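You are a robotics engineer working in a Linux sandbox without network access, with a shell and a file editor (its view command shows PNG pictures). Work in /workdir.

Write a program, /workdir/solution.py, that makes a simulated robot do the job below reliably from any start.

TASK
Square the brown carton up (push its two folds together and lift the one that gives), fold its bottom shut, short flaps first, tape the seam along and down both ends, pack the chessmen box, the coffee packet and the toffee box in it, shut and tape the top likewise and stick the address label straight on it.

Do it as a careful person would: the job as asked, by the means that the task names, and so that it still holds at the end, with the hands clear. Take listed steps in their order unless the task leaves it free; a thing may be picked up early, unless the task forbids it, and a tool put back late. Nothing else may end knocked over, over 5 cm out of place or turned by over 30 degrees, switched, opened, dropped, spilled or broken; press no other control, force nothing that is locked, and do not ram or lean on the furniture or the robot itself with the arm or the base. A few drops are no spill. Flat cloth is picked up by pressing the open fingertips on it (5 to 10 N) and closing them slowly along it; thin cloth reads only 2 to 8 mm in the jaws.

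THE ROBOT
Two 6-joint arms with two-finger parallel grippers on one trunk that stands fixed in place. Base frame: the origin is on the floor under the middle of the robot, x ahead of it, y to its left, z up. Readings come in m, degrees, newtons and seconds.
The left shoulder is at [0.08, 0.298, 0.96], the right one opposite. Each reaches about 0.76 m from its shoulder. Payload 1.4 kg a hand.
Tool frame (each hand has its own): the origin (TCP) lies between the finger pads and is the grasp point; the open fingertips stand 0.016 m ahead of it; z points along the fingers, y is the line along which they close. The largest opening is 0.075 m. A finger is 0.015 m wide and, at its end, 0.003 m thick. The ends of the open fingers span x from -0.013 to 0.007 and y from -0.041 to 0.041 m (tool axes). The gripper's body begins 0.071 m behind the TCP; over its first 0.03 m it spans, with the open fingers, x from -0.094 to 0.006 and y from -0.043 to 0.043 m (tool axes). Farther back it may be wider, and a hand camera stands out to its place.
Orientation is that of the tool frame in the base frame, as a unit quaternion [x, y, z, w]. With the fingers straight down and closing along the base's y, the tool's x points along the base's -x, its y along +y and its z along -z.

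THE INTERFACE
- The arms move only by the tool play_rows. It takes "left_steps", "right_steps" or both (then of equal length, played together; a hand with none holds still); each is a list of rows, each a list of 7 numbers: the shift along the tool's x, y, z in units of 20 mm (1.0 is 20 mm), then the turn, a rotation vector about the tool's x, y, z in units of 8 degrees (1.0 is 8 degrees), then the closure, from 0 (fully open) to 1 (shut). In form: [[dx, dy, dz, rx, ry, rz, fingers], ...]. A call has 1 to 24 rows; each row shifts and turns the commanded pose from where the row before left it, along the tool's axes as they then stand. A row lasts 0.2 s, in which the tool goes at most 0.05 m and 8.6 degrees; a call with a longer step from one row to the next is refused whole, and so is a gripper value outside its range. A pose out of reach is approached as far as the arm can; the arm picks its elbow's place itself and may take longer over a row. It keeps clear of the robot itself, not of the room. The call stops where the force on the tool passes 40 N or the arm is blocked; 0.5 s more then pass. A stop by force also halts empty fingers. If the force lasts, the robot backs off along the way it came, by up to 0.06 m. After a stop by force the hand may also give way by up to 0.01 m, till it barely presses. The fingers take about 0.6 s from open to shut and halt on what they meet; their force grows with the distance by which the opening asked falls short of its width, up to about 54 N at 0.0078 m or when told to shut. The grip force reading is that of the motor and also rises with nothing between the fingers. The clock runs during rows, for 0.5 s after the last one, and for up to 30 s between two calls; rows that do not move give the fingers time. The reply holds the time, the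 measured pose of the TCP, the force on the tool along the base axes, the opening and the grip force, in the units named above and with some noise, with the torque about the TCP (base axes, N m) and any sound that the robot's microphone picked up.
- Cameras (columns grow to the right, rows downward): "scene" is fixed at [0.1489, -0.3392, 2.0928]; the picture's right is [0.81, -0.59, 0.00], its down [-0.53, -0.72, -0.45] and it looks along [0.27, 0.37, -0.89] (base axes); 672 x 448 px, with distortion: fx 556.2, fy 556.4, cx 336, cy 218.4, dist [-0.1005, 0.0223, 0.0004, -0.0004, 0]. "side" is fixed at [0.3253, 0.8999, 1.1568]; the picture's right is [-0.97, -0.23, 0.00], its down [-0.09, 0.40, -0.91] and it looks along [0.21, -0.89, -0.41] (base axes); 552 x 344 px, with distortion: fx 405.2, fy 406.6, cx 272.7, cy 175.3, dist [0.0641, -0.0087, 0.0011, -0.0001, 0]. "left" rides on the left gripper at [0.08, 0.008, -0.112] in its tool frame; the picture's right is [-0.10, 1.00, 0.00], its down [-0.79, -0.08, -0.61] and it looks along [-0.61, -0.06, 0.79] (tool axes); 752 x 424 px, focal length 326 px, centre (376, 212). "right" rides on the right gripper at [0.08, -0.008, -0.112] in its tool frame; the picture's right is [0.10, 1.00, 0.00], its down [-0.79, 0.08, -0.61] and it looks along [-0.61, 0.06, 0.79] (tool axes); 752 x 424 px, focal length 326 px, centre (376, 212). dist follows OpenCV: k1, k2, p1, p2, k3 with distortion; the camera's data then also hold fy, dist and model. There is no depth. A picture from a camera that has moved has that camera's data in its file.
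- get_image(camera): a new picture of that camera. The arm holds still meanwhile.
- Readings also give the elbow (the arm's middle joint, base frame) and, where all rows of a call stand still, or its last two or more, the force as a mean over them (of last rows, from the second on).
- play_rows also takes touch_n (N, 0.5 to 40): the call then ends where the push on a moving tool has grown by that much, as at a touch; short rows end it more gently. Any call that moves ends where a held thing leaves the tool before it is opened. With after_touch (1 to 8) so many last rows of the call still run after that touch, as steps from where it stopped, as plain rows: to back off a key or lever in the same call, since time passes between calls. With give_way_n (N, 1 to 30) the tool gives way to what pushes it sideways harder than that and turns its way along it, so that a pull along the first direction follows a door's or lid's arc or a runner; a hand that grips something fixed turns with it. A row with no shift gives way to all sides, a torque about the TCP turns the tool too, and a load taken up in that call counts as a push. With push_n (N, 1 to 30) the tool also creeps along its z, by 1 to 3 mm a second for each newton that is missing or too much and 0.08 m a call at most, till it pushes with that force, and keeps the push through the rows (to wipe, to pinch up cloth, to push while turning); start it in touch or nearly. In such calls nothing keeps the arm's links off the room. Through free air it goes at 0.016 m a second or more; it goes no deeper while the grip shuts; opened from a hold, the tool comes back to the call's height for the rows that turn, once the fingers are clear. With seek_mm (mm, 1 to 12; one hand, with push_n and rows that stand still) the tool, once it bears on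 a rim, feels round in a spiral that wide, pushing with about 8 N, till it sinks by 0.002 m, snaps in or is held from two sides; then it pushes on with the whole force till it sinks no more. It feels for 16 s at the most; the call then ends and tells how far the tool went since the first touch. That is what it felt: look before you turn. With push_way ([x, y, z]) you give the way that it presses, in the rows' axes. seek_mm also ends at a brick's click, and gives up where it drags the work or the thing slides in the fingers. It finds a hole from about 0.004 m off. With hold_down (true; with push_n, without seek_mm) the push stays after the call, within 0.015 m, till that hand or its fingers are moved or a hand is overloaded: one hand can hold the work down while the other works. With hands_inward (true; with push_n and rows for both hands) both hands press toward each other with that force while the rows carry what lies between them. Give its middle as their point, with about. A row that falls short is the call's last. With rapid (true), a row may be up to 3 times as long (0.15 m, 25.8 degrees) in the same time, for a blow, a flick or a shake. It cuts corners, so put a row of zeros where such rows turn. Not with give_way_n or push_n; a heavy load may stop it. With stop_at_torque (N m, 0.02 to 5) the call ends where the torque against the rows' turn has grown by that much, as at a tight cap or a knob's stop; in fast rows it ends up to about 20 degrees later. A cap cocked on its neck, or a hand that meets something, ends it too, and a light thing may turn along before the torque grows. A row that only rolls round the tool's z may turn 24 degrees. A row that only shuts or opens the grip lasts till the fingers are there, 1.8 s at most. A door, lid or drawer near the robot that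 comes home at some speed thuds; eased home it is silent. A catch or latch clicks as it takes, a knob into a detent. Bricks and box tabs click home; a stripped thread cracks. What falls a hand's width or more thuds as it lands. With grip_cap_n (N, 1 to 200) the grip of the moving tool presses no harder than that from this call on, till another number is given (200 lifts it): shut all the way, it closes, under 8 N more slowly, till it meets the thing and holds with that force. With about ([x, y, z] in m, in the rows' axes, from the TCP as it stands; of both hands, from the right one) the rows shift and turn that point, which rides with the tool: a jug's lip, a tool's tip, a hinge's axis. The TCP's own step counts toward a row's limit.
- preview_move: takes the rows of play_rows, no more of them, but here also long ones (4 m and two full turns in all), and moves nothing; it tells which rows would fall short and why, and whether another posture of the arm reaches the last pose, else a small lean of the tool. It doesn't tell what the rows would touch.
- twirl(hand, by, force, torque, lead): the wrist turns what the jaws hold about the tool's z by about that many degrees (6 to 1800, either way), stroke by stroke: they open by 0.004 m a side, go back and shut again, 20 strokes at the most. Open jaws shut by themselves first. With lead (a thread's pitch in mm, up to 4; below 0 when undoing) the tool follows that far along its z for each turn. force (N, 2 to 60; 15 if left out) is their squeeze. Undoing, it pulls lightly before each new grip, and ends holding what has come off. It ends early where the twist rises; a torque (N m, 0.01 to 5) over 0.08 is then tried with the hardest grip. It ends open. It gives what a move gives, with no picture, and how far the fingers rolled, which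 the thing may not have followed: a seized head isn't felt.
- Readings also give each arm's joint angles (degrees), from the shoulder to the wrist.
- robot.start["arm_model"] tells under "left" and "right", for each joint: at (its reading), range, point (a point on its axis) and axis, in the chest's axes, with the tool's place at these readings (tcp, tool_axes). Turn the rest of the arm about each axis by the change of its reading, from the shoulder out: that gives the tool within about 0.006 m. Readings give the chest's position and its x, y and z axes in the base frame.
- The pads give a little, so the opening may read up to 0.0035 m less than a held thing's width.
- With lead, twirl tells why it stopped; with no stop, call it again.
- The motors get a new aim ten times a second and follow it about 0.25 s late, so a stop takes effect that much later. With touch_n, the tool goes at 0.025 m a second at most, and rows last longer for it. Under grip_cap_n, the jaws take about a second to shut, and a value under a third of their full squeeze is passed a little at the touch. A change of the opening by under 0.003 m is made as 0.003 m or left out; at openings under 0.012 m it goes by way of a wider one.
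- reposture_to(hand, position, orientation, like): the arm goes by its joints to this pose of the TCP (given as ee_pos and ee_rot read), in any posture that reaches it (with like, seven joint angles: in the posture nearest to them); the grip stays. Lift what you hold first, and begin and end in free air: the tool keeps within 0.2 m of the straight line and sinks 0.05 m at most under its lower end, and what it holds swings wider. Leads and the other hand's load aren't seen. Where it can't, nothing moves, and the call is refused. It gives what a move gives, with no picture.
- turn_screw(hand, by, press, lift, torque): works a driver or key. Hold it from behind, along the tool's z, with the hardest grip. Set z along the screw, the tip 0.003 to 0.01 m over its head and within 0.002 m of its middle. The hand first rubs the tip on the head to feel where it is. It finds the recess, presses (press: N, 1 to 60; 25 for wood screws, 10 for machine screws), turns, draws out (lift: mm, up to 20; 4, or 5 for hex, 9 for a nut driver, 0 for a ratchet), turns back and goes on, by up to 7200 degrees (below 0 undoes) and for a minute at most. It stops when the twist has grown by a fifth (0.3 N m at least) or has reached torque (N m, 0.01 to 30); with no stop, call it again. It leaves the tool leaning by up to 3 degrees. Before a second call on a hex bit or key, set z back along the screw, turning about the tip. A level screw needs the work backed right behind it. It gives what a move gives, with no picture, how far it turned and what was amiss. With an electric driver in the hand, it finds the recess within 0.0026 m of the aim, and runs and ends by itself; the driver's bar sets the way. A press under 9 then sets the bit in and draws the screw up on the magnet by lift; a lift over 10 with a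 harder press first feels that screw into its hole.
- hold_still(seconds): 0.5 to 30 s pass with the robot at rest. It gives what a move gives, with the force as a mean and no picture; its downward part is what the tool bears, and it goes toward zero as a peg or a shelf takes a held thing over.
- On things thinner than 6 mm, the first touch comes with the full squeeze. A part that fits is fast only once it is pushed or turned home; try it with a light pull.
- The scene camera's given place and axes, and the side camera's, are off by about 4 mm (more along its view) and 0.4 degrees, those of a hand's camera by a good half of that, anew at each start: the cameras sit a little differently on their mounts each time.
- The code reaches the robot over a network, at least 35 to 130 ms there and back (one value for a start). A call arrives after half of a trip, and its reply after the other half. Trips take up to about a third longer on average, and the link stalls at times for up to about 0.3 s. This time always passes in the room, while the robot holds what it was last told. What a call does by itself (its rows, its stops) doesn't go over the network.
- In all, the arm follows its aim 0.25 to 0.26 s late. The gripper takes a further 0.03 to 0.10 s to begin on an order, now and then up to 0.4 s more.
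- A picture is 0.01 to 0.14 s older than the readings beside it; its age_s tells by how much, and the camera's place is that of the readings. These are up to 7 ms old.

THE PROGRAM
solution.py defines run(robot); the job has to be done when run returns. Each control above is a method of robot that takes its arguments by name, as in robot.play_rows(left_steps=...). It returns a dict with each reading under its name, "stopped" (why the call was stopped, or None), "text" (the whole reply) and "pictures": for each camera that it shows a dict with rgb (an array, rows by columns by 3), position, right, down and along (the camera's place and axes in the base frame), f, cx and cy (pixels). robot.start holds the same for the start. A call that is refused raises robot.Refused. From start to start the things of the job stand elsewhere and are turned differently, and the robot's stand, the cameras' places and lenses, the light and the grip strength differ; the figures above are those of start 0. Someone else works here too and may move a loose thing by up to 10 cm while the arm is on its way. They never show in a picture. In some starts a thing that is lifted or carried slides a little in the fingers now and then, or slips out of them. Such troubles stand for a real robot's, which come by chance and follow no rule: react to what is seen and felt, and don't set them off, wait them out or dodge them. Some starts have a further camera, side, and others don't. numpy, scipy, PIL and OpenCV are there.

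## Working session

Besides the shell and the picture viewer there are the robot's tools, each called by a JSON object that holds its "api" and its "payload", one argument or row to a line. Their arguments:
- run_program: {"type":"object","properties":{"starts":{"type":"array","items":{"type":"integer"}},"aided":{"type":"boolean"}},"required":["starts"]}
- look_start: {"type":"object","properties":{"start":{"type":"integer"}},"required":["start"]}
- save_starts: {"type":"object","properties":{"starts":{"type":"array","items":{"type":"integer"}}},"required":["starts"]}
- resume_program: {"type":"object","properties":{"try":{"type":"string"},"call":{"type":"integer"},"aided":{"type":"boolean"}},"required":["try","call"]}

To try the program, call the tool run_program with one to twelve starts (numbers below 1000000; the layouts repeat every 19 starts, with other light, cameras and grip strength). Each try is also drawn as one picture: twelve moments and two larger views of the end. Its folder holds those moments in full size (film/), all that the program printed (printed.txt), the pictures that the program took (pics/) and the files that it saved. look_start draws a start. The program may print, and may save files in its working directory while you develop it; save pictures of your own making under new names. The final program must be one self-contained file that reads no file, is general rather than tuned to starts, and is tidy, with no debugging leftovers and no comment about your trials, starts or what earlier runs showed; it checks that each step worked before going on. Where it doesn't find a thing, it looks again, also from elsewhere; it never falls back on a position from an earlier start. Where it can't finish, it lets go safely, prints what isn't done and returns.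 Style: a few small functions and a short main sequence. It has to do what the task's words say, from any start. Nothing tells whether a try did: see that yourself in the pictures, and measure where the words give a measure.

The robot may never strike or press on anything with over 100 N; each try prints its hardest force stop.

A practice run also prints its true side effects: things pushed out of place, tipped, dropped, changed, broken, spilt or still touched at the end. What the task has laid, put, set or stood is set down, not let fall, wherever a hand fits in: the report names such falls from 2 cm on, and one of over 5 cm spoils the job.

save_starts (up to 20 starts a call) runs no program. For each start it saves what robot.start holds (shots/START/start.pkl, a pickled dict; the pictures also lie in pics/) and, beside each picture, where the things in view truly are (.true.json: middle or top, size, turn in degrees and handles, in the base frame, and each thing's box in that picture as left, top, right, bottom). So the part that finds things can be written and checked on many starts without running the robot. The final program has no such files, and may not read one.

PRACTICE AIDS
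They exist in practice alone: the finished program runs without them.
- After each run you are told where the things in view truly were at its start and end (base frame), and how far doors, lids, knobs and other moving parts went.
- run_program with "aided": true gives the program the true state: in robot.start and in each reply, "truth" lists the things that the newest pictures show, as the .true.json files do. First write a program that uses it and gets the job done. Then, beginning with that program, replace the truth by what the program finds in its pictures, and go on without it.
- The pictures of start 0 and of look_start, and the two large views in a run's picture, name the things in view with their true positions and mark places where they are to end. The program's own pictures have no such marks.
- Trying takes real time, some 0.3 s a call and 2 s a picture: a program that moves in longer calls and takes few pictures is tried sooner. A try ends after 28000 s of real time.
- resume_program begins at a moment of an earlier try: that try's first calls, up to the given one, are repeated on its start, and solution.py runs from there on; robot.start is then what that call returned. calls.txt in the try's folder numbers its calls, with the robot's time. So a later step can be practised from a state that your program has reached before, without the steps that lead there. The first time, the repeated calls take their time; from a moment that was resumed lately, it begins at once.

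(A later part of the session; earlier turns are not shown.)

{"api": "run_program", "payload": {
  "starts": [38,39,40,42,43,44,46,47,49,50,55,56],
  "aided": true
}}

```text
start 38: the program ran to its end; ended at 198 s after 101 calls; force stops 0; side effects: none; picture: runs/078_start38/film.png
truly, at the start (base frame, m): brown carton middle [0.493, 0.303, 0.742], turned -106.0 degrees; chessmen box middle [0.646, -0.042, 0.761], turned -18.0 degrees; brown carton inside top [0.45, 0.316, 0.818], turned -106.0 degrees; coffee packet middle [0.642, -0.203, 0.76], turned 158.0 degrees; toffee box middle [0.681, 0.186, 0.757], turned -172.0 degrees; address label middle [0.438, -0.089, 0.815], turned -84.0 degrees; brown carton back bottom flap middle [0.366, 0.184, 0.751], turned to 0.0 degrees (shut 90.0, open 0.0); brown carton front bottom flap middle [0.408, 0.328, 0.742], turned to 0.0 degrees (shut 90.0, open 0.0); brown carton left bottom flap middle [0.421, 0.361, 0.748], turned to 0.0 degrees (shut 90.0, open 0.0); brown carton back wall middle [0.452, 0.159, 0.751], turned to 178.0 degrees (shut 90.0, open 0.0); brown carton right wall middle [0.442, 0.125, 0.744], turned to 2.0 degrees (shut 90.0, open 0.0); brown carton left wall middle [0.503, 0.337, 0.748], turned to 2.0 degrees (shut 90.0, open 0.0); brown carton back top flap middle [0.537, 0.135, 0.751], turned to 0.0 degrees (shut 90.0, open 0.0); brown carton front top flap middle [0.579, 0.279, 0.742], turned to 0.0 degrees (shut 90.0, open 0.0); brown carton left top flap middle [0.585, 0.314, 0.748], turned to 0.0 degrees (shut 90.0, open 0.0); label feeder middle [0.464, -0.086, 0.777], turned -84.0 degrees
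truly, at the end (base frame, m): brown carton middle [0.493, 0.303, 0.742], turned -106.0 degrees; chessmen box middle [0.646, -0.042, 0.761], turned -18.0 degrees; brown carton inside top [0.45, 0.316, 0.818], turned -106.0 degrees; coffee packet middle [0.642, -0.203, 0.76], turned 158.0 degrees; toffee box middle [0.681, 0.186, 0.757], turned -172.0 degrees; address label middle [0.438, -0.089, 0.815], turned -84.0 degrees; brown carton left bottom flap middle [0.421, 0.361, 0.748], turned to 0.0 degrees (shut 90.0, open 0.0); brown carton front bottom flap middle [0.408, 0.328, 0.742], turned to 0.0 degrees (shut 90.0, open 0.0); brown carton back bottom flap middle [0.366, 0.184, 0.751], turned to 0.0 degrees (shut 90.0, open 0.0); brown carton left wall middle [0.503, 0.337, 0.748], turned to 2.0 degrees (shut 90.0, open 0.0); brown carton right bottom flap middle [0.36, 0.149, 0.744], turned to -0.0 degrees (shut 90.0, open 0.0); label feeder middle [0.464, -0.086, 0.777], turned -84.0 degrees; brown carton back wall middle [0.452, 0.159, 0.751], turned to 178.0 degrees (shut 90.0, open 0.0); brown carton right wall middle [0.442, 0.125, 0.744], turned to 2.0 degrees (shut 90.0, open 0.0); red tape gun middle [0.499, 0.549, 0.769], turned 10.0 degrees; brown carton left top flap middle [0.585, 0.314, 0.748], turned to 0.0 degrees (shut 90.0, open 0.0)
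truly, parts that move: brown carton back bottom flap turns from 90 (shut) to 0 (open) degrees: 0 at the start, 0 to 0 on the way, 0 at the end; brown carton front bottom flap turns from 90 (shut) to 0 (open) degrees: 0 at the start, 0 to 0 on the way, 0 at the end; brown carton left bottom flap turns from 90 (shut) to 0 (open) degrees: 0 at the start, 0 to 0 on the way, 0 at the end; brown carton back wall turns from 90 (shut) to 0 (open) degrees: 178 at the start, 178 to 178 on the way, 178 at the end; brown carton right wall turns from 90 (shut) to 0 (open) degrees: 2 at the start, 2 to 2 on the way, 2 at the end; brown carton left wall turns from 90 (shut) to 0 (open) degrees: 2 at the start, 2 to 2 on the way, 2 at the end; brown carton back top flap turns from 90 (shut) to 0 (open) degrees: 0 at the start, 0 to 0 on the way, 0 at the end; brown carton front top flap turns from 90 (shut) to 0 (open) degrees: 0 at the start, 0 to 0 on the way, 0 at the end

start 39: the program ran to its end; ended at 625 s after 350 calls; force stops 0; side effects: none; picture: runs/078_start39/film.png
truly, at the start (base frame, m): brown carton middle [0.392, 0.188, 0.742], turned -102.0 degrees; chessmen box middle [0.379, -0.135, 0.761], turned -167.0 degrees; brown carton inside top [0.349, 0.198, 0.818], turned -102.0 degrees; coffee packet middle [0.606, -0.16, 0.76], turned 125.0 degrees; toffee box middle [0.546, 0.026, 0.757], turned -64.0 degrees; address label middle [0.371, -0.307, 0.815], turned -82.0 degrees; brown carton left bottom flap middle [0.317, 0.24, 0.748], turned to 0.0 degrees (shut 90.0, open 0.0); brown carton left wall middle [0.4, 0.223, 0.748], turned to 2.0 degrees (shut 90.0, open 0.0); brown carton front bottom flap middle [0.306, 0.207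, 0.742], turned to 0.0 degrees (shut 90.0, open 0.0); brown carton right wall middle [0.354, 0.007, 0.744], turned to 2.0 degrees (shut 90.0, open 0.0); brown carton right bottom flap middle [0.271, 0.025, 0.744], turned to -0.0 degrees (shut 90.0, open 0.0); brown carton back wall middle [0.361, 0.042, 0.751], turned to 178.0 degrees (shut 90.0, open 0.0); brown carton left top flap middle [0.483, 0.205, 0.748], turned to 0.0 degrees (shut 90.0, open 0.0); brown carton right top flap middle [0.437, -0.01, 0.744], turned to -0.0 degrees (shut 90.0, open 0.0); brown carton front top flap middle [0.479, 0.17, 0.742], turned to 0.0 degrees (shut 90.0, open 0.0); brown carton back bottom flap middle [0.274, 0.06, 0.751], turned to 0.0 degrees (shut 90.0, open 0.0)
truly, at the end (base frame, m): brown carton middle [0.376, 0.133, 0.866], turned -134.0 degrees; chessmen box middle [0.28, -0.204, 0.761], turned -120.0 degrees; brown carton inside top [0.431, 0.08, 0.911], turned -134.0 degrees; coffee packet middle [0.606, -0.16, 0.76], turned 125.0 degrees; toffee box middle [0.277, 0.382, 0.757], turned 22.0 degrees; address label middle [0.371, -0.307, 0.815], turned -82.0 degrees; brown carton front bottom flap middle [0.398, 0.112, 0.94], turned to 53.3 degrees (shut 90.0, open 0.0); red tape gun middle [0.369, 0.396, 0.769], turned 22.0 degrees; brown carton right bottom flap middle [0.38, 0.026, 0.915], turned to 87.5 degrees (shut 90.0, open 0.0); brown carton right wall middle [0.354, -0.002, 0.866], turned to 89.4 degrees (shut 90.0, open 0.0); brown carton left bottom flap middle [0.481, 0.133, 0.913], turned to 89.8 degrees (shut 90.0, open 0.0); brown carton left wall middle [0.508, 0.16, 0.866], turned to 89.4 degrees (shut 90.0, open 0.0); brown carton back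 bottom flap middle [0.464, 0.047, 0.941], turned to 52.1 degrees (shut 90.0, open 0.0); label feeder middle [0.397, -0.304, 0.777], turned -82.0 degrees; brown carton front top flap middle [0.376, 0.133, 0.778], turned to -0.0 degrees (shut 90.0, open 0.0); brown carton back wall middle [0.486, 0.026, 0.866], turned to 90.6 degrees (shut 90.0, open 0.0)
truly, parts that move: brown carton left bottom flap turns from 90 (shut) to 0 (open) degrees: 0 at the start, 0 to 148.8 on the way, 89.8 at the end; brown carton left wall turns from 90 (shut) to 0 (open) degrees: 2 at the start, 2 to 135 on the way, 89.4 at the end; brown carton front bottom flap turns from 90 (shut) to 0 (open) degrees: 0 at the start, 0 to 90.4 on the way, 53.3 at the end; brown carton right wall turns from 90 (shut) to 0 (open) degrees: 2 at the start, 2 to 135 on the way, 89.4 at the end; brown carton right bottom flap turns from 90 (shut) to 0 (open) degrees: -0 at the start, -0 to 100.7 on the way, 87.5 at the end; brown carton back wall turns from 90 (shut) to 0 (open) degrees: 178 at the start, 45 to 178 on the way, 90.6 at the end; brown carton left top flap turns from 90 (shut) to 0 (open) degrees: 0 at the start, 0 to 3.7 on the way, 1.2 at the end; brown carton right top flap turns from 90 (shut) to 0 (open) degrees: -0 at the start, -0 to -0 on the way, 0 at the end

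start 40: the program ran to its end; ended at 288 s after 145 calls; force stops 0; side effects: none; picture: runs/078_start40/film.png
truly, at the start (base frame, m): brown carton middle [0.425, 0.188, 0.742], turned -109.0 degrees; chessmen box middle [0.546, -0.163, 0.761], turned -128.0 degrees; brown carton inside top [0.383, 0.202, 0.818], turned -109.0 degrees; coffee packet middle [0.624, -0.369, 0.76], turned 175.0 degrees; toffee box middle [0.6, 0.11, 0.757], turned -96.0 degrees; address label middle [0.309, -0.162, 0.815], turned -92.0 degrees; brown carton left bottom flap middle [0.356, 0.249, 0.748], turned to 0.0 degrees (shut 90.0, open 0.0); brown carton front bottom flap middle [0.341, 0.217, 0.742], turned to 0.0 degrees (shut 90.0, open 0.0); brown carton left wall middle [0.436, 0.222, 0.748], turned to 2.0 degrees (shut 90.0, open 0.0); brown carton back bottom flap middle [0.293, 0.075, 0.751], turned to 0.0 degrees (shut 90.0, open 0.0); brown carton back wall middle [0.377, 0.046, 0.751], turned to 178.0 degrees (shut 90.0, open 0.0); brown carton left top flap middle [0.517, 0.194, 0.748], turned to 0.0 degrees (shut 90.0, open 0.0); brown carton right bottom flap middle [0.285, 0.04, 0.744], turned to -0.0 degrees (shut 90.0, open 0.0); brown carton front top flap middle [0.509, 0.16, 0.742], turned to 0.0 degrees (shut 90.0, open 0.0); brown carton back top flap middle [0.461, 0.018, 0.751], turned to 0.0 degrees (shut 90.0, open 0.0); brown carton right top flap middle [0.446, -0.014, 0.744], turned to -0.0 degrees (shut 90.0, open 0.0)
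truly, at the end (base frame, m): brown carton middle [0.425, 0.188, 0.742], turned -109.0 degrees; chessmen box middle [0.546, -0.163, 0.761], turned -128.0 degrees; brown carton inside top [0.383, 0.202, 0.818], turned -109.0 degrees; coffee packet middle [0.624, -0.369, 0.76], turned 175.0 degrees; toffee box middle [0.6, 0.11, 0.757], turned -96.0 degrees; address label middle [0.309, -0.162, 0.815], turned -92.0 degrees; brown carton left bottom flap middle [0.356, 0.249, 0.748], turned to 0.0 degrees (shut 90.0, open 0.0); label feeder middle [0.335, -0.163, 0.777], turned -92.0 degrees; brown carton front bottom flap middle [0.341, 0.217, 0.742], turned to 0.0 degrees (shut 90.0, open 0.0); brown carton left wall middle [0.436, 0.222, 0.748], turned to 2.0 degrees (shut 90.0, open 0.0); red tape gun middle [0.482, 0.425, 0.769], turned -3.0 degrees; brown carton left top flap middle [0.517, 0.194, 0.748], turned to 0.0 degrees (shut 90.0, open 0.0); brown carton front top flap middle [0.509, 0.16, 0.742], turned to 0.0 degrees (shut 90.0, open 0.0); brown carton back bottom flap middle [0.293, 0.075, 0.751], turned to 0.0 degrees (shut 90.0, open 0.0); brown carton right wall middle [0.366, 0.013, 0.744], turned to 2.0 degrees (shut 90.0, open 0.0); brown carton back wall middle [0.377, 0.046, 0.751], turned to 178.0 degrees (shut 90.0, open 0.0)
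truly, parts that move: brown carton left bottom flap turns from 90 (shut) to 0 (open) degrees: 0 at the start, 0 to 0 on the way, 0 at the end; brown carton front bottom flap turns from 90 (shut) to 0 (open) degrees: 0 at the start, 0 to 0 on the way, 0 at the end; brown carton left wall turns from 90 (shut) to 0 (open) degrees: 2 at the start, 2 to 2 on the way, 2 at the end; brown carton back bottom flap turns from 90 (shut) to 0 (open) degrees: 0 at the start, 0 to 0 on the way, 0 at the end; brown carton back wall turns from 90 (shut) to 0 (open) degrees: 178 at the start, 178 to 178 on the way, 178 at the end; brown carton left top flap turns from 90 (shut) to 0 (open) degrees: 0 at the start, 0 to 0 on the way, 0 at the end; brown carton right bottom flap turns from 90 (shut) to 0 (open) degrees: -0 at the start, -0 to -0 on the way, -0 at the end; brown carton front top flap turns from 90 (shut) to 0 (open) degrees: 0 at the start, 0 to 0 on the way, 0 at the end

start 42: the program ran to its end; ended at 313 s after 167 calls; force stops 0; side effects: none; picture: runs/078_start42/film.png
truly, at the start (base frame, m): brown carton middle [0.325, 0.24, 0.742], turned -90.0 degrees; chessmen box middle [0.47, -0.14, 0.761], turned 0.0 degrees; brown carton inside top [0.28, 0.24, 0.818], turned -90.0 degrees; coffee packet middle [0.452, -0.257, 0.76], turned 89.0 degrees; toffee box middle [0.553, -0.035, 0.757], turned 98.0 degrees; address label middle [0.255, -0.205, 0.815], turned -90.0 degrees; label feeder middle [0.281, -0.205, 0.777], turned -90.0 degrees; brown carton right wall middle [0.325, 0.055, 0.744], turned to 2.0 degrees (shut 90.0, open 0.0); brown carton back wall middle [0.325, 0.09, 0.751], turned to 178.0 degrees (shut 90.0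, open 0.0); brown carton back bottom flap middle [0.236, 0.09, 0.751], turned to 0.0 degrees (shut 90.0, open 0.0); brown carton right top flap middle [0.41, 0.055, 0.744], turned to -0.0 degrees (shut 90.0, open 0.0); brown carton front bottom flap middle [0.236, 0.24, 0.742], turned to 0.0 degrees (shut 90.0, open 0.0); brown carton left wall middle [0.325, 0.275, 0.748], turned to 2.0 degrees (shut 90.0, open 0.0); brown carton left bottom flap middle [0.24, 0.275, 0.748], turned to 0.0 degrees (shut 90.0, open 0.0); brown carton back top flap middle [0.414, 0.09, 0.751], turned to 0.0 degrees (shut 90.0, open 0.0); brown carton front top flap middle [0.414, 0.24, 0.742], turned to 0.0 degrees (shut 90.0, open 0.0)
truly, at the end (base frame, m): brown carton middle [0.325, 0.24, 0.742], turned -90.0 degrees; chessmen box middle [0.47, -0.14, 0.761], turned 0.0 degrees; brown carton inside top [0.28, 0.24, 0.818], turned -90.0 degrees; coffee packet middle [0.452, -0.257, 0.76], turned 89.0 degrees; toffee box middle [0.553, -0.035, 0.757], turned 98.0 degrees; address label middle [0.255, -0.205, 0.815], turned -90.0 degrees; brown carton left wall middle [0.325, 0.275, 0.748], turned to 2.0 degrees (shut 90.0, open 0.0); label feeder middle [0.281, -0.205, 0.777], turned -90.0 degrees; brown carton left bottom flap middle [0.24, 0.275, 0.748], turned to 0.0 degrees (shut 90.0, open 0.0); brown carton left top flap middle [0.41, 0.275, 0.748], turned to 0.0 degrees (shut 90.0, open 0.0); brown carton front bottom flap middle [0.236, 0.24, 0.742], turned to 0.0 degrees (shut 90.0, open 0.0); red tape gun middle [0.404, 0.489, 0.769], turned 10.0 degrees; brown carton front top flap middle [0.414, 0.24, 0.742], turned to 0.0 degrees (shut 90.0, open 0.0); brown carton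 back wall middle [0.325, 0.09, 0.751], turned to 178.0 degrees (shut 90.0, open 0.0); brown carton back bottom flap middle [0.236, 0.09, 0.751], turned to 0.0 degrees (shut 90.0, open 0.0); brown carton back top flap middle [0.414, 0.09, 0.751], turned to 0.0 degrees (shut 90.0, open 0.0)
truly, parts that move: brown carton right wall turns from 90 (shut) to 0 (open) degrees: 2 at the start, 2 to 2 on the way, 2 at the end; brown carton back wall turns from 90 (shut) to 0 (open) degrees: 178 at the start, 178 to 178 on the way, 178 at the end; brown carton back bottom flap turns from 90 (shut) to 0 (open) degrees: 0 at the start, 0 to 0 on the way, 0 at the end; brown carton right top flap turns from 90 (shut) to 0 (open) degrees: -0 at the start, -0 to -0 on the way, -0 at the end; brown carton front bottom flap turns from 90 (shut) to 0 (open) degrees: 0 at the start, 0 to 0 on the way, 0 at the end; brown carton left wall turns from 90 (shut) to 0 (open) degrees: 2 at the start, 2 to 2 on the way, 2 at the end; brown carton left bottom flap turns from 90 (shut) to 0 (open) degrees: 0 at the start, 0 to 0 on the way, 0 at the end; brown carton back top flap turns from 90 (shut) to 0 (open) degrees: 0 at the start, 0 to 0 on the way, 0 at the end

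start 43: the program ran to its end; ended at 215 s after 104 calls; force stops 0; side effects: none; picture: runs/078_start43/film.png
truly, at the start (base frame, m): brown carton middle [0.331, 0.289, 0.742], turned -113.0 degrees; chessmen box middle [0.564, -0.134, 0.761], turned 157.0 degrees; brown carton inside top [0.29, 0.306, 0.818], turned -113.0 degrees; coffee packet middle [0.321, -0.343, 0.76], turned -177.0 degrees; toffee box middle [0.531, -0.004, 0.757], turned -156.0 degrees; address label middle [0.313, -0.091, 0.815], turned -98.0 degrees; brown carton left wall middle [0.344, 0.321, 0.748], turned to 2.0 degrees (shut 90.0, open 0.0); brown carton front bottom flap middle [0.249, 0.323, 0.742], turned to 0.0 degrees (shut 90.0, open 0.0); brown carton left bottom flap middle [0.266, 0.354, 0.748], turned to 0.0 degrees (shut 90.0, open 0.0); brown carton back wall middle [0.273, 0.151, 0.751], turned to 178.0 degrees (shut 90.0, open 0.0); brown carton left top flap middle [0.423, 0.288, 0.748], turned to 0.0 degrees (shut 90.0, open 0.0); brown carton front top flap middle [0.413, 0.254, 0.742], turned to 0.0 degrees (shut 90.0, open 0.0); brown carton back bottom flap middle [0.191, 0.185, 0.751], turned to 0.0 degrees (shut 90.0, open 0.0); brown carton back top flap middle [0.354, 0.116, 0.751], turned to 0.0 degrees (shut 90.0, open 0.0); red tape gun middle [0.366, 0.519, 0.769], turned 5.0 degrees; label feeder middle [0.339, -0.094, 0.777], turned -98.0 degrees
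truly, at the end (base frame, m): brown carton middle [0.331, 0.289, 0.742], turned -113.0 degrees; chessmen box middle [0.564, -0.134, 0.761], turned 157.0 degrees; brown carton inside top [0.29, 0.306, 0.818], turned -113.0 degrees; coffee packet middle [0.321, -0.343, 0.76], turned -177.0 degrees; toffee box middle [0.531, -0.004, 0.757], turned -156.0 degrees; address label middle [0.313, -0.091, 0.815], turned -98.0 degrees; brown carton left bottom flap middle [0.266, 0.354, 0.748], turned to 0.0 degrees (shut 90.0, open 0.0); brown carton left wall middle [0.344, 0.321, 0.748], turned to 2.0 degrees (shut 90.0, open 0.0); brown carton front bottom flap middle [0.249, 0.323, 0.742], turned to 0.0 degrees (shut 90.0, open 0.0); brown carton left top flap middle [0.423, 0.288, 0.748], turned to 0.0 degrees (shut 90.0, open 0.0); label feeder middle [0.339, -0.094, 0.777], turned -98.0 degrees; brown carton front top flap middle [0.413, 0.254, 0.742], turned to 0.0 degrees (shut 90.0, open 0.0); red tape gun middle [0.366, 0.519, 0.769], turned 5.0 degrees; brown carton back bottom flap middle [0.191, 0.185, 0.751], turned to 0.0 degrees (shut 90.0, open 0.0); brown carton back wall middle [0.273, 0.151, 0.751], turned to 178.0 degrees (shut 90.0, open 0.0); brown carton back top flap middle [0.354, 0.116, 0.751], turned to 0.0 degrees (shut 90.0, open 0.0)
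truly, parts that move: brown carton left wall turns from 90 (shut) to 0 (open) degrees: 2 at the start, 2 to 2 on the way, 2 at the end; brown carton front bottom flap turns from 90 (shut) to 0 (open) degrees: 0 at the start, 0 to 0 on the way, 0 at the end; brown carton left bottom flap turns from 90 (shut) to 0 (open) degrees: 0 at the start, 0 to 0 on the way, 0 at the end; brown carton back wall turns from 90 (shut) to 0 (open) degrees: 178 at the start, 178 to 178 on the way, 178 at the end; brown carton left top flap turns from 90 (shut) to 0 (open) degrees: 0 at the start, 0 to 0 on the way, 0 at the end; brown carton front top flap turns from 90 (shut) to 0 (open) degrees: 0 at the start, 0 to 0 on the way, 0 at the end; brown carton back bottom flap turns from 90 (shut) to 0 (open) degrees: 0 at the start, 0 to 0 on the way, 0 at the end; brown carton back top flap turns from 90 (shut) to 0 (open) degrees: 0 at the start, 0 to 0 on the way, 0 at the end

start 44: the program ran to its end; ended at 215 s after 116 calls; force stops 0; side effects: none; picture: runs/078_start44/film.png
truly, at the start (base frame, m): brown carton middle [0.425, 0.29, 0.742], turned -90.0 degrees; chessmen box middle [0.52, -0.074, 0.761], turned -93.0 degrees; brown carton inside top [0.38, 0.29, 0.818], turned -90.0 degrees; coffee packet middle [0.557, -0.246, 0.76], turned 148.0 degrees; toffee box middle [0.608, 0.238, 0.757], turned 69.0 degrees; address label middle [0.355, -0.155, 0.815], turned -90.0 degrees; brown carton left bottom flap middle [0.34, 0.325, 0.748], turned to 0.0 degrees (shut 90.0, open 0.0); brown carton front bottom flap middle [0.336, 0.29, 0.742], turned to 0.0 degrees (shut 90.0, open 0.0); brown carton back bottom flap middle [0.336,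 0.14, 0.751], turned to 0.0 degrees (shut 90.0, open 0.0); brown carton left wall middle [0.425, 0.325, 0.748], turned to 2.0 degrees (shut 90.0, open 0.0); label feeder middle [0.381, -0.155, 0.777], turned -90.0 degrees; brown carton back wall middle [0.425, 0.14, 0.751], turned to 178.0 degrees (shut 90.0, open 0.0); brown carton right wall middle [0.425, 0.105, 0.744], turned to 2.0 degrees (shut 90.0, open 0.0); brown carton left top flap middle [0.51, 0.325, 0.748], turned to 0.0 degrees (shut 90.0, open 0.0); brown carton front top flap middle [0.514, 0.29, 0.742], turned to 0.0 degrees (shut 90.0, open 0.0); brown carton back top flap middle [0.514, 0.14, 0.751], turned to 0.0 degrees (shut 90.0, open 0.0)
truly, at the end (base frame, m): brown carton middle [0.425, 0.29, 0.742], turned -90.0 degrees; chessmen box middle [0.52, -0.074, 0.761], turned -93.0 degrees; brown carton inside top [0.38, 0.29, 0.818], turned -90.0 degrees; coffee packet middle [0.557, -0.246, 0.76], turned 148.0 degrees; toffee box middle [0.608, 0.238, 0.757], turned 69.0 degrees; address label middle [0.355, -0.155, 0.815], turned -90.0 degrees; brown carton left bottom flap middle [0.34, 0.325, 0.748], turned to 0.0 degrees (shut 90.0, open 0.0); brown carton front bottom flap middle [0.336, 0.29, 0.742], turned to 0.0 degrees (shut 90.0, open 0.0); brown carton left wall middle [0.425, 0.325, 0.748], turned to 2.0 degrees (shut 90.0, open 0.0); label feeder middle [0.381, -0.155, 0.777], turned -90.0 degrees; brown carton left top flap middle [0.51, 0.325, 0.748], turned to 0.0 degrees (shut 90.0, open 0.0); brown carton back bottom flap middle [0.336, 0.14, 0.751], turned to 0.0 degrees (shut 90.0, open 0.0); brown carton front top flap middle [0.514, 0.29, 0.742], turned to 0.0 degrees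 (shut 90.0, open 0.0); brown carton back wall middle [0.425, 0.14, 0.751], turned to 178.0 degrees (shut 90.0, open 0.0); brown carton right bottom flap middle [0.34, 0.105, 0.744], turned to -0.0 degrees (shut 90.0, open 0.0); red tape gun middle [0.504, 0.539, 0.769], turned 10.0 degrees
truly, parts that move: brown carton left bottom flap turns from 90 (shut) to 0 (open) degrees: 0 at the start, 0 to 0 on the way, 0 at the end; brown carton front bottom flap turns from 90 (shut) to 0 (open) degrees: 0 at the start, 0 to 0 on the way, 0 at the end; brown carton back bottom flap turns from 90 (shut) to 0 (open) degrees: 0 at the start, 0 to 0 on the way, 0 at the end; brown carton left wall turns from 90 (shut) to 0 (open) degrees: 2 at the start, 2 to 2 on the way, 2 at the end; brown carton back wall turns from 90 (shut) to 0 (open) degrees: 178 at the start, 178 to 178 on the way, 178 at the end; brown carton right wall turns from 90 (shut) to 0 (open) degrees: 2 at the start, 2 to 2 on the way, 2 at the end; brown carton left top flap turns from 90 (shut) to 0 (open) degrees: 0 at the start, 0 to 0 on the way, 0 at the end; brown carton front top flap turns from 90 (shut) to 0 (open) degrees: 0 at the start, 0 to 0 on the way, 0 at the end

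start 46: the program ran to its end; ended at 174 s after 99 calls; force stops 0; side effects: none; picture: runs/078_start46/film.png
truly, at the start (base frame, m): brown carton middle [0.545, 0.235, 0.742], turned -107.0 degrees; chessmen box middle [0.688, -0.228, 0.761], turned 63.0 degrees; brown carton inside top [0.502, 0.248, 0.818], turned -107.0 degrees; coffee packet middle [0.535, -0.287, 0.76], turned -176.0 degrees; toffee box middle [0.671, 0.063, 0.757], turned 94.0 degrees; address label middle [0.444, -0.13, 0.815], turned -82.0 degrees; brown carton back bottom flap middle [0.415, 0.118, 0.751], turned to 0.0 degrees (shut 90.0, open 0.0); brown carton front bottom flap middle [0.46, 0.261, 0.742], turned to 0.0 degrees (shut 90.0, open 0.0); brown carton left bottom flap middle [0.474, 0.293, 0.748], turned to 0.0 degrees (shut 90.0, open 0.0); brown carton back wall middle [0.5, 0.091, 0.751], turned to 178.0 degrees (shut 90.0, open 0.0); brown carton right wall middle [0.489, 0.058, 0.744], turned to 2.0 degrees (shut 90.0, open 0.0); brown carton left wall middle [0.555, 0.268, 0.748], turned to 2.0 degrees (shut 90.0, open 0.0); brown carton back top flap middle [0.585, 0.065, 0.751], turned to 0.0 degrees (shut 90.0, open 0.0); label feeder middle [0.47, -0.126, 0.777], turned -82.0 degrees; brown carton front top flap middle [0.629, 0.208, 0.742], turned to 0.0 degrees (shut 90.0, open 0.0); brown carton left top flap middle [0.636, 0.243, 0.748], turned to 0.0 degrees (shut 90.0, open 0.0)
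truly, at the end (base frame, m): brown carton middle [0.545, 0.235, 0.742], turned -107.0 degrees; chessmen box middle [0.688, -0.228, 0.761], turned 63.0 degrees; brown carton inside top [0.502, 0.248, 0.818], turned -107.0 degrees; coffee packet middle [0.535, -0.287, 0.76], turned -176.0 degrees; toffee box middle [0.671, 0.063, 0.757], turned 94.0 degrees; address label middle [0.444, -0.13, 0.815], turned -82.0 degrees; brown carton left bottom flap middle [0.474, 0.293, 0.748], turned to 0.0 degrees (shut 90.0, open 0.0); brown carton front bottom flap middle [0.46, 0.261, 0.742], turned to 0.0 degrees (shut 90.0, open 0.0); red tape gun middle [0.483, 0.481, 0.769], turned 8.0 degrees; label feeder middle [0.47, -0.126, 0.777], turned -82.0 degrees; brown carton back bottom flap middle [0.415, 0.118, 0.751], turned to 0.0 degrees (shut 90.0, open 0.0); brown carton left wall middle [0.555, 0.268, 0.748], turned to 2.0 degrees (shut 90.0, open 0.0); brown carton right bottom flap middle [0.408, 0.083, 0.744], turned to -0.0 degrees (shut 90.0, open 0.0); brown carton back wall middle [0.5, 0.091, 0.751], turned to 178.0 degrees (shut 90.0, open 0.0); brown carton left top flap middle [0.636, 0.243, 0.748], turned to 0.0 degrees (shut 90.0, open 0.0); brown carton right wall middle [0.489, 0.058, 0.744], turned to 2.0 degrees (shut 90.0, open 0.0)
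truly, parts that move: brown carton back bottom flap turns from 90 (shut) to 0 (open) degrees: 0 at the start, 0 to 0 on the way, 0 at the end; brown carton front bottom flap turns from 90 (shut) to 0 (open) degrees: 0 at the start, 0 to 0 on the way, 0 at the end; brown carton left bottom flap turns from 90 (shut) to 0 (open) degrees: 0 at the start, 0 to 0 on the way, 0 at the end; brown carton back wall turns from 90 (shut) to 0 (open) degrees: 178 at the start, 178 to 178 on the way, 178 at the end; brown carton right wall turns from 90 (shut) to 0 (open) degrees: 2 at the start, 2 to 2 on the way, 2 at the end; brown carton left wall turns from 90 (shut) to 0 (open) degrees: 2 at the start, 2 to 2 on the way, 2 at the end; brown carton back top flap turns from 90 (shut) to 0 (open) degrees: 0 at the start, 0 to 0 on the way, 0 at the end; brown carton front top flap turns from 90 (shut) to 0 (open) degrees: 0 at the start, 0 to 0 on the way, 0 at the end

start 47: the program ran to its end; ended at 550 s after 321 calls; force stops 0; side effects: none; picture: runs/078_start47/film.png
truly, at the start (base frame, m): brown carton middle [0.375, 0.19, 0.742], turned -90.0 degrees; chessmen box middle [0.55, -0.141, 0.761], turned 102.0 degrees; brown carton inside top [0.33, 0.19, 0.818], turned -90.0 degrees; coffee packet middle [0.464, -0.29, 0.76], turned -82.0 degrees; toffee box middle [0.575, 0.021, 0.757], turned -106.0 degrees; address label middle [0.305, -0.255, 0.815], turned -90.0 degrees; label feeder middle [0.331, -0.255, 0.777], turned -90.0 degrees; brown carton right bottom flap middle [0.29, 0.005, 0.744], turned to -0.0 degrees (shut 90.0, open 0.0); brown carton right wall middle [0.375, 0.005, 0.744], turned to 2.0 degrees (shut 90.0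, open 0.0); brown carton back bottom flap middle [0.286, 0.04, 0.751], turned to 0.0 degrees (shut 90.0, open 0.0); brown carton left bottom flap middle [0.29, 0.225, 0.748], turned to 0.0 degrees (shut 90.0, open 0.0); brown carton back wall middle [0.375, 0.04, 0.751], turned to 178.0 degrees (shut 90.0, open 0.0); brown carton front bottom flap middle [0.286, 0.19, 0.742], turned to 0.0 degrees (shut 90.0, open 0.0); brown carton left wall middle [0.375, 0.225, 0.748], turned to 2.0 degrees (shut 90.0, open 0.0); brown carton right top flap middle [0.46, 0.005, 0.744], turned to -0.0 degrees (shut 90.0, open 0.0); brown carton back top flap middle [0.464, 0.04, 0.751], turned to 0.0 degrees (shut 90.0, open 0.0)
truly, at the end (base frame, m): brown carton middle [0.34, 0.123, 0.895], turned -77.0 degrees; chessmen box middle [0.564, -0.202, 0.761], turned 90.0 degrees; coffee packet middle [0.464, -0.29, 0.76], turned -82.0 degrees; toffee box middle [0.576, 0.021, 0.757], turned -105.0 degrees; address label middle [0.305, -0.255, 0.815], turned -90.0 degrees; brown carton left wall middle [0.316, 0.229, 0.818], turned to 87.4 degrees (shut 90.0, open 0.0); brown carton left top flap middle [0.233, 0.21, 0.818], turned to 1.2 degrees (shut 90.0, open 0.0); brown carton front bottom flap middle [0.389, 0.134, 0.857], turned to 90.3 degrees (shut 90.0, open 0.0); brown carton front top flap middle [0.253, 0.104, 0.894], turned to 1.5 degrees (shut 90.0, open 0.0); label feeder middle [0.331, -0.255, 0.777], turned -90.0 degrees; brown carton right top flap middle [0.282, -0.008, 0.819], turned to 0.0 degrees (shut 90.0, open 0.0); brown carton right wall middle [0.364, 0.011, 0.818], turned to 87.4 degrees (shut 90.0, open 0.0); brown carton back bottom flap middle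 [0.39, 0.128, 0.78], turned to 90.3 degrees (shut 90.0, open 0.0); red tape gun middle [0.414, 0.567, 0.769], turned -31.0 degrees; brown carton back wall middle [0.341, 0.117, 0.742], turned to 92.6 degrees (shut 90.0, open 0.0); brown carton back top flap middle [0.254, 0.097, 0.742], turned to 1.1 degrees (shut 90.0, open 0.0)
truly, parts that move: brown carton right bottom flap turns from 90 (shut) to 0 (open) degrees: -0 at the start, -0 to 96.3 on the way, 90 at the end; brown carton right wall turns from 90 (shut) to 0 (open) degrees: 2 at the start, 2 to 135 on the way, 87.4 at the end; brown carton back bottom flap turns from 90 (shut) to 0 (open) degrees: 0 at the start, -11 to 90.3 on the way, 90.3 at the end; brown carton left bottom flap turns from 90 (shut) to 0 (open) degrees: 0 at the start, 0 to 146.9 on the way, 90 at the end; brown carton back wall turns from 90 (shut) to 0 (open) degrees: 178 at the start, 45 to 178 on the way, 92.6 at the end; brown carton front bottom flap turns from 90 (shut) to 0 (open) degrees: 0 at the start, 0 to 90.3 on the way, 90.3 at the end; brown carton left wall turns from 90 (shut) to 0 (open) degrees: 2 at the start, 2 to 135 on the way, 87.4 at the end; brown carton right top flap turns from 90 (shut) to 0 (open) degrees: -0 at the start, -0 to -0 on the way, 0 at the end

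start 49: the program ran to its end; ended at 174 s after 98 calls; force stops 0; side effects: none; picture: runs/078_start49/film.png
truly, at the start (base frame, m): brown carton middle [0.525, 0.29, 0.742], turned -90.0 degrees; chessmen box middle [0.776, -0.11, 0.761], turned -76.0 degrees; brown carton inside top [0.48, 0.29, 0.818], turned -90.0 degrees; coffee packet middle [0.633, -0.195, 0.76], turned -89.0 degrees; toffee box middle [0.748, 0.07, 0.757], turned -9.0 degrees; address label middle [0.455, -0.155, 0.815], turned -90.0 degrees; brown carton front bottom flap middle [0.436, 0.29, 0.742], turned to 0.0 degrees (shut 90.0, open 0.0); brown carton back bottom flap middle [0.436, 0.14, 0.751], turned to 0.0 degrees (shut 90.0, open 0.0); brown carton left bottom flap middle [0.44, 0.325, 0.748], turned to 0.0 degrees (shut 90.0, open 0.0); brown carton right bottom flap middle [0.44, 0.105, 0.744], turned to -0.0 degrees (shut 90.0, open 0.0); brown carton left wall middle [0.525, 0.325, 0.748], turned to 2.0 degrees (shut 90.0, open 0.0); brown carton back wall middle [0.525, 0.14, 0.751], turned to 178.0 degrees (shut 90.0, open 0.0); brown carton right wall middle [0.525, 0.105, 0.744], turned to 2.0 degrees (shut 90.0, open 0.0); brown carton left top flap middle [0.61, 0.325, 0.748], turned to 0.0 degrees (shut 90.0, open 0.0); brown carton front top flap middle [0.614, 0.29, 0.742], turned to 0.0 degrees (shut 90.0, open 0.0); brown carton back top flap middle [0.614, 0.14, 0.751], turned to 0.0 degrees (shut 90.0, open 0.0)
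truly, at the end (base frame, m): brown carton middle [0.525, 0.29, 0.742], turned -90.0 degrees; chessmen box middle [0.776, -0.11, 0.761], turned -76.0 degrees; brown carton inside top [0.48, 0.29, 0.818], turned -90.0 degrees; coffee packet middle [0.633, -0.195, 0.76], turned -89.0 degrees; toffee box middle [0.748, 0.07, 0.757], turned -9.0 degrees; address label middle [0.455, -0.155, 0.815], turned -90.0 degrees; brown carton left bottom flap middle [0.44, 0.325, 0.748], turned to 0.0 degrees (shut 90.0, open 0.0); brown carton front bottom flap middle [0.436, 0.29, 0.742], turned to 0.0 degrees (shut 90.0, open 0.0); brown carton left wall middle [0.525, 0.325, 0.748], turned to 2.0 degrees (shut 90.0, open 0.0); label feeder middle [0.481, -0.155, 0.777], turned -90.0 degrees; brown carton back bottom flap middle [0.436, 0.14, 0.751], turned to 0.0 degrees (shut 90.0, open 0.0); brown carton right bottom flap middle [0.44, 0.105, 0.744], turned to -0.0 degrees (shut 90.0, open 0.0); brown carton back wall middle [0.525, 0.14, 0.751], turned to 178.0 degrees (shut 90.0, open 0.0); brown carton left top flap middle [0.61, 0.325, 0.748], turned to 0.0 degrees (shut 90.0, open 0.0); brown carton front top flap middle [0.614, 0.29, 0.742], turned to 0.0 degrees (shut 90.0, open 0.0); brown carton right wall middle [0.525, 0.105, 0.744], turned to 2.0 degrees (shut 90.0, open 0.0)
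truly, parts that move: brown carton front bottom flap turns from 90 (shut) to 0 (open) degrees: 0 at the start, 0 to 0 on the way, 0 at the end; brown carton back bottom flap turns from 90 (shut) to 0 (open) degrees: 0 at the start, 0 to 0 on the way, 0 at the end; brown carton left bottom flap turns from 90 (shut) to 0 (open) degrees: 0 at the start, 0 to 0 on the way, 0 at the end; brown carton right bottom flap turns from 90 (shut) to 0 (open) degrees: -0 at the start, -0 to -0 on the way, -0 at the end; brown carton left wall turns from 90 (shut) to 0 (open) degrees: 2 at the start, 2 to 2 on the way, 2 at the end; brown carton back wall turns from 90 (shut) to 0 (open) degrees: 178 at the start, 178 to 178 on the way, 178 at the end; brown carton right wall turns from 90 (shut) to 0 (open) degrees: 2 at the start, 2 to 2 on the way, 2 at the end; brown carton left top flap turns from 90 (shut) to 0 (open) degrees: 0 at the start, 0 to 0 on the way, 0 at the end

start 50: the program ran to its end; ended at 198 s after 106 calls; force stops 0; side effects: none; picture: runs/078_start50/film.png
truly, at the start (base frame, m): brown carton middle [0.475, 0.29, 0.742], turned -90.0 degrees; chessmen box middle [0.583, -0.146, 0.761], turned -99.0 degrees; brown carton inside top [0.43, 0.29, 0.818], turned -90.0 degrees; coffee packet middle [0.706, -0.194, 0.76], turned 79.0 degrees; toffee box middle [0.708, -0.083, 0.757], turned -9.0 degrees; address label middle [0.405, -0.155, 0.815], turned -90.0 degrees; brown carton back bottom flap middle [0.386, 0.14, 0.751], turned to 0.0 degrees (shut 90.0, open 0.0); brown carton front bottom flap middle [0.386, 0.29, 0.742], turned to 0.0 degrees (shut 90.0, open 0.0); brown carton left bottom flap middle [0.39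, 0.325, 0.748], turned to 0.0 degrees (shut 90.0, open 0.0); brown carton right bottom flap middle [0.39, 0.105, 0.744], turned to -0.0 degrees (shut 90.0, open 0.0); brown carton back wall middle [0.475, 0.14, 0.751], turned to 178.0 degrees (shut 90.0, open 0.0); brown carton left wall middle [0.475, 0.325, 0.748], turned to 2.0 degrees (shut 90.0, open 0.0); brown carton right wall middle [0.475, 0.105, 0.744], turned to 2.0 degrees (shut 90.0, open 0.0); brown carton back top flap middle [0.564, 0.14, 0.751], turned to 0.0 degrees (shut 90.0, open 0.0); brown carton front top flap middle [0.564, 0.29, 0.742], turned to 0.0 degrees (shut 90.0, open 0.0); brown carton left top flap middle [0.56, 0.325, 0.748], turned to 0.0 degrees (shut 90.0, open 0.0)
truly, at the end (base frame, m): brown carton middle [0.475, 0.29, 0.742], turned -90.0 degrees; chessmen box middle [0.583, -0.146, 0.761], turned -99.0 degrees; brown carton inside top [0.43, 0.29, 0.818], turned -90.0 degrees; coffee packet middle [0.706, -0.194, 0.76], turned 79.0 degrees; toffee box middle [0.708, -0.083, 0.757], turned -9.0 degrees; address label middle [0.405, -0.155, 0.815], turned -90.0 degrees; brown carton left bottom flap middle [0.39, 0.325, 0.748], turned to 0.0 degrees (shut 90.0, open 0.0); brown carton front bottom flap middle [0.386, 0.29, 0.742], turned to 0.0 degrees (shut 90.0, open 0.0); brown carton left wall middle [0.475, 0.325, 0.748], turned to 2.0 degrees (shut 90.0, open 0.0); label feeder middle [0.431, -0.155, 0.777], turned -90.0 degrees; brown carton back bottom flap middle [0.386, 0.14, 0.751], turned to 0.0 degrees (shut 90.0, open 0.0); brown carton left top flap middle [0.56, 0.325, 0.748], turned to 0.0 degrees (shut 90.0, open 0.0); brown carton right bottom flap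 middle [0.39, 0.105, 0.744], turned to -0.0 degrees (shut 90.0, open 0.0); brown carton back wall middle [0.475, 0.14, 0.751], turned to 178.0 degrees (shut 90.0, open 0.0); brown carton front top flap middle [0.564, 0.29, 0.742], turned to 0.0 degrees (shut 90.0, open 0.0); brown carton right wall middle [0.475, 0.105, 0.744], turned to 2.0 degrees (shut 90.0, open 0.0)
truly, parts that move: brown carton back bottom flap turns from 90 (shut) to 0 (open) degrees: 0 at the start, 0 to 0 on the way, 0 at the end; brown carton front bottom flap turns from 90 (shut) to 0 (open) degrees: 0 at the start, 0 to 0 on the way, 0 at the end; brown carton left bottom flap turns from 90 (shut) to 0 (open) degrees: 0 at the start, 0 to 0 on the way, 0 at the end; brown carton right bottom flap turns from 90 (shut) to 0 (open) degrees: -0 at the start, -0 to -0 on the way, -0 at the end; brown carton back wall turns from 90 (shut) to 0 (open) degrees: 178 at the start, 178 to 178 on the way, 178 at the end; brown carton left wall turns from 90 (shut) to 0 (open) degrees: 2 at the start, 2 to 2 on the way, 2 at the end; brown carton right wall turns from 90 (shut) to 0 (open) degrees: 2 at the start, 2 to 2 on the way, 2 at the end; brown carton back top flap turns from 90 (shut) to 0 (open) degrees: 0 at the start, 0 to 0 on the way, 0 at the end

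start 55: the program ran to its end; ended at 828 s after 444 calls; force stops 0; side effects: none; picture: runs/078_start55/film.png
truly, at the start (base frame, m): brown carton middle [0.382, 0.293, 0.742], turned -80.0 degrees; chessmen box middle [0.572, -0.091, 0.761], turned 110.0 degrees; brown carton inside top [0.338, 0.285, 0.818], turned -80.0 degrees; coffee packet middle [0.538, -0.286, 0.76], turned -136.0 degrees; toffee box middle [0.618, 0.232, 0.757], turned 152.0 degrees; address label middle [0.374, -0.084, 0.815], turned -121.0 degrees; brown carton front bottom flap middle [0.295, 0.277, 0.742], turned to 0.0 degrees (shut 90.0, open 0.0); brown carton left bottom flap middle [0.292, 0.312, 0.748], turned to 0.0 degrees (shut 90.0, open 0.0); brown carton back bottom flap middle [0.321, 0.13, 0.751], turned to 0.0 degrees (shut 90.0, open 0.0); brown carton left wall middle [0.376, 0.328, 0.748], turned to 2.0 degrees (shut 90.0, open 0.0); brown carton back wall middle [0.409, 0.145, 0.751], turned to 178.0 degrees (shut 90.0, open 0.0); brown carton front top flap middle [0.469, 0.309, 0.742], turned to 0.0 degrees (shut 90.0, open 0.0); brown carton left top flap middle [0.459, 0.343, 0.748], turned to 0.0 degrees (shut 90.0, open 0.0); brown carton back top flap middle [0.496, 0.161, 0.751], turned to 0.0 degrees (shut 90.0, open 0.0); brown carton right top flap middle [0.498, 0.126, 0.744], turned to -0.0 degrees (shut 90.0, open 0.0); label feeder middle [0.396, -0.097, 0.777], turned -121.0 degrees
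truly, at the end (base frame, m): brown carton middle [0.545, 0.164, 0.742], turned -121.0 degrees; chessmen box middle [0.572, -0.091, 0.761], turned 110.0 degrees; brown carton inside top [0.506, 0.187, 0.818], turned -121.0 degrees; coffee packet middle [0.538, -0.286, 0.76], turned -136.0 degrees; toffee box middle [0.604, 0.36, 0.757], turned 150.0 degrees; address label middle [0.374, -0.084, 0.815], turned -121.0 degrees; brown carton back bottom flap middle [0.465, 0.204, 0.895], turned to 0.2 degrees (shut 90.0, open 0.0); label feeder middle [0.396, -0.097, 0.777], turned -121.0 degrees; brown carton left bottom flap middle [0.538, 0.25, 0.817], turned to 85.3 degrees (shut 90.0, open 0.0); brown carton back wall middle [0.541, 0.159, 0.895], turned to 92.5 degrees (shut 90.0, open 0.0); brown carton right bottom flap middle [0.443, 0.127, 0.82], turned to 56.0 degrees (shut 90.0, open 0.0); brown carton front bottom flap middle [0.468, 0.209, 0.743], turned to 2.3 degrees (shut 90.0, open 0.0); brown carton left wall middle [0.6, 0.257, 0.819], turned to 87.5 degrees (shut 90.0, open 0.0); brown carton right wall middle [0.486, 0.065, 0.819], turned to 87.5 degrees (shut 90.0, open 0.0); brown carton back top flap middle [0.618, 0.113, 0.896], turned to -0.7 degrees (shut 90.0, open 0.0); red tape gun middle [0.471, 0.628, 0.769], turned -30.0 degrees
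truly, parts that move: brown carton front bottom flap turns from 90 (shut) to 0 (open) degrees: 0 at the start, -0.2 to 8 on the way, 2.3 at the end; brown carton left bottom flap turns from 90 (shut) to 0 (open) degrees: 0 at the start, 0 to 143.7 on the way, 85.3 at the end; brown carton back bottom flap turns from 90 (shut) to 0 (open) degrees: 0 at the start, -10.9 to 8.9 on the way, 0.2 at the end; brown carton left wall turns from 90 (shut) to 0 (open) degrees: 2 at the start, 2 to 135 on the way, 87.5 at the end; brown carton back wall turns from 90 (shut) to 0 (open) degrees: 178 at the start, 45 to 178 on the way, 92.5 at the end; brown carton front top flap turns from 90 (shut) to 0 (open) degrees: 0 at the start, -13.6 to 3.7 on the way, 0.8 at the end; brown carton left top flap turns from 90 (shut) to 0 (open) degrees: 0 at the start, 0 to 3.8 on the way, 1.5 at the end; brown carton back top flap turns from 90 (shut) to 0 (open) degrees: 0 at the start, -0.7 to 0 on the way, -0.7 at the end

start 56: the program ran to its end; ended at 187 s after 99 calls; force stops 0; side effects: none; picture: runs/078_start56/film.png
truly, at the start (base frame, m): brown carton middle [0.437, 0.249, 0.742], turned -103.0 degrees; chessmen box middle [0.671, 0.142, 0.761], turned 169.0 degrees; brown carton inside top [0.393, 0.259, 0.818], turned -103.0 degrees; coffee packet middle [0.688, -0.078, 0.76], turned 83.0 degrees; toffee box middle [0.59, -0.15, 0.757], turned -128.0 degrees; address label middle [0.387, -0.135, 0.815], turned -58.0 degrees; brown carton left bottom flap middle [0.362, 0.302, 0.748], turned to 0.0 degrees (shut 90.0, open 0.0); brown carton front bottom flap middle [0.35, 0.269, 0.742], turned to 0.0 degrees (shut 90.0, open 0.0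); brown carton back bottom flap middle [0.316, 0.123, 0.751], turned to 0.0 degrees (shut 90.0, open 0.0); brown carton left wall middle [0.445, 0.283, 0.748], turned to 2.0 degrees (shut 90.0, open 0.0); brown carton right bottom flap middle [0.312, 0.087, 0.744], turned to -0.0 degrees (shut 90.0, open 0.0); brown carton back wall middle [0.403, 0.103, 0.751], turned to 178.0 degrees (shut 90.0, open 0.0); brown carton right wall middle [0.395, 0.068, 0.744], turned to 2.0 degrees (shut 90.0, open 0.0); brown carton left top flap middle [0.527, 0.264, 0.748], turned to 0.0 degrees (shut 90.0, open 0.0); label feeder middle [0.409, -0.121, 0.777], turned -58.0 degrees; brown carton front top flap middle [0.523, 0.229, 0.742], turned to 0.0 degrees (shut 90.0, open 0.0)
truly, at the end (base frame, m): brown carton middle [0.437, 0.249, 0.742], turned -103.0 degrees; chessmen box middle [0.671, 0.142, 0.761], turned 169.0 degrees; brown carton inside top [0.393, 0.259, 0.818], turned -103.0 degrees; coffee packet middle [0.688, -0.078, 0.76], turned 83.0 degrees; toffee box middle [0.59, -0.15, 0.757], turned -128.0 degrees; address label middle [0.387, -0.135, 0.815], turned -58.0 degrees; brown carton left bottom flap middle [0.362, 0.302, 0.748], turned to 0.0 degrees (shut 90.0, open 0.0); brown carton front bottom flap middle [0.35, 0.269, 0.742], turned to 0.0 degrees (shut 90.0, open 0.0); brown carton left wall middle [0.445, 0.283, 0.748], turned to 2.0 degrees (shut 90.0, open 0.0); label feeder middle [0.409, -0.121, 0.777], turned -58.0 degrees; brown carton back bottom flap middle [0.316, 0.123, 0.751], turned to 0.0 degrees (shut 90.0, open 0.0); brown carton left top flap middle [0.527, 0.264, 0.748], turned to 0.0 degrees (shut 90.0, open 0.0); brown carton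 front top flap middle [0.523, 0.229, 0.742], turned to 0.0 degrees (shut 90.0, open 0.0); brown carton back wall middle [0.403, 0.103, 0.751], turned to 178.0 degrees (shut 90.0, open 0.0); brown carton right bottom flap middle [0.312, 0.087, 0.744], turned to -0.0 degrees (shut 90.0, open 0.0); brown carton right wall middle [0.395, 0.068, 0.744], turned to 2.0 degrees (shut 90.0, open 0.0)
truly, parts that move: brown carton left bottom flap turns from 90 (shut) to 0 (open) degrees: 0 at the start, 0 to 0 on the way, 0 at the end; brown carton front bottom flap turns from 90 (shut) to 0 (open) degrees: 0 at the start, 0 to 0 on the way, 0 at the end; brown carton back bottom flap turns from 90 (shut) to 0 (open) degrees: 0 at the start, 0 to 0 on the way, 0 at the end; brown carton left wall turns from 90 (shut) to 0 (open) degrees: 2 at the start, 2 to 2 on the way, 2 at the end; brown carton right bottom flap turns from 90 (shut) to 0 (open) degrees: -0 at the start, -0 to -0 on the way, -0 at the end; brown carton back wall turns from 90 (shut) to 0 (open) degrees: 178 at the start, 178 to 178 on the way, 178 at the end; brown carton right wall turns from 90 (shut) to 0 (open) degrees: 2 at the start, 2 to 2 on the way, 2 at the end; brown carton left top flap turns from 90 (shut) to 0 (open) degrees: 0 at the start, 0 to 0 on the way, 0 at the end
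```

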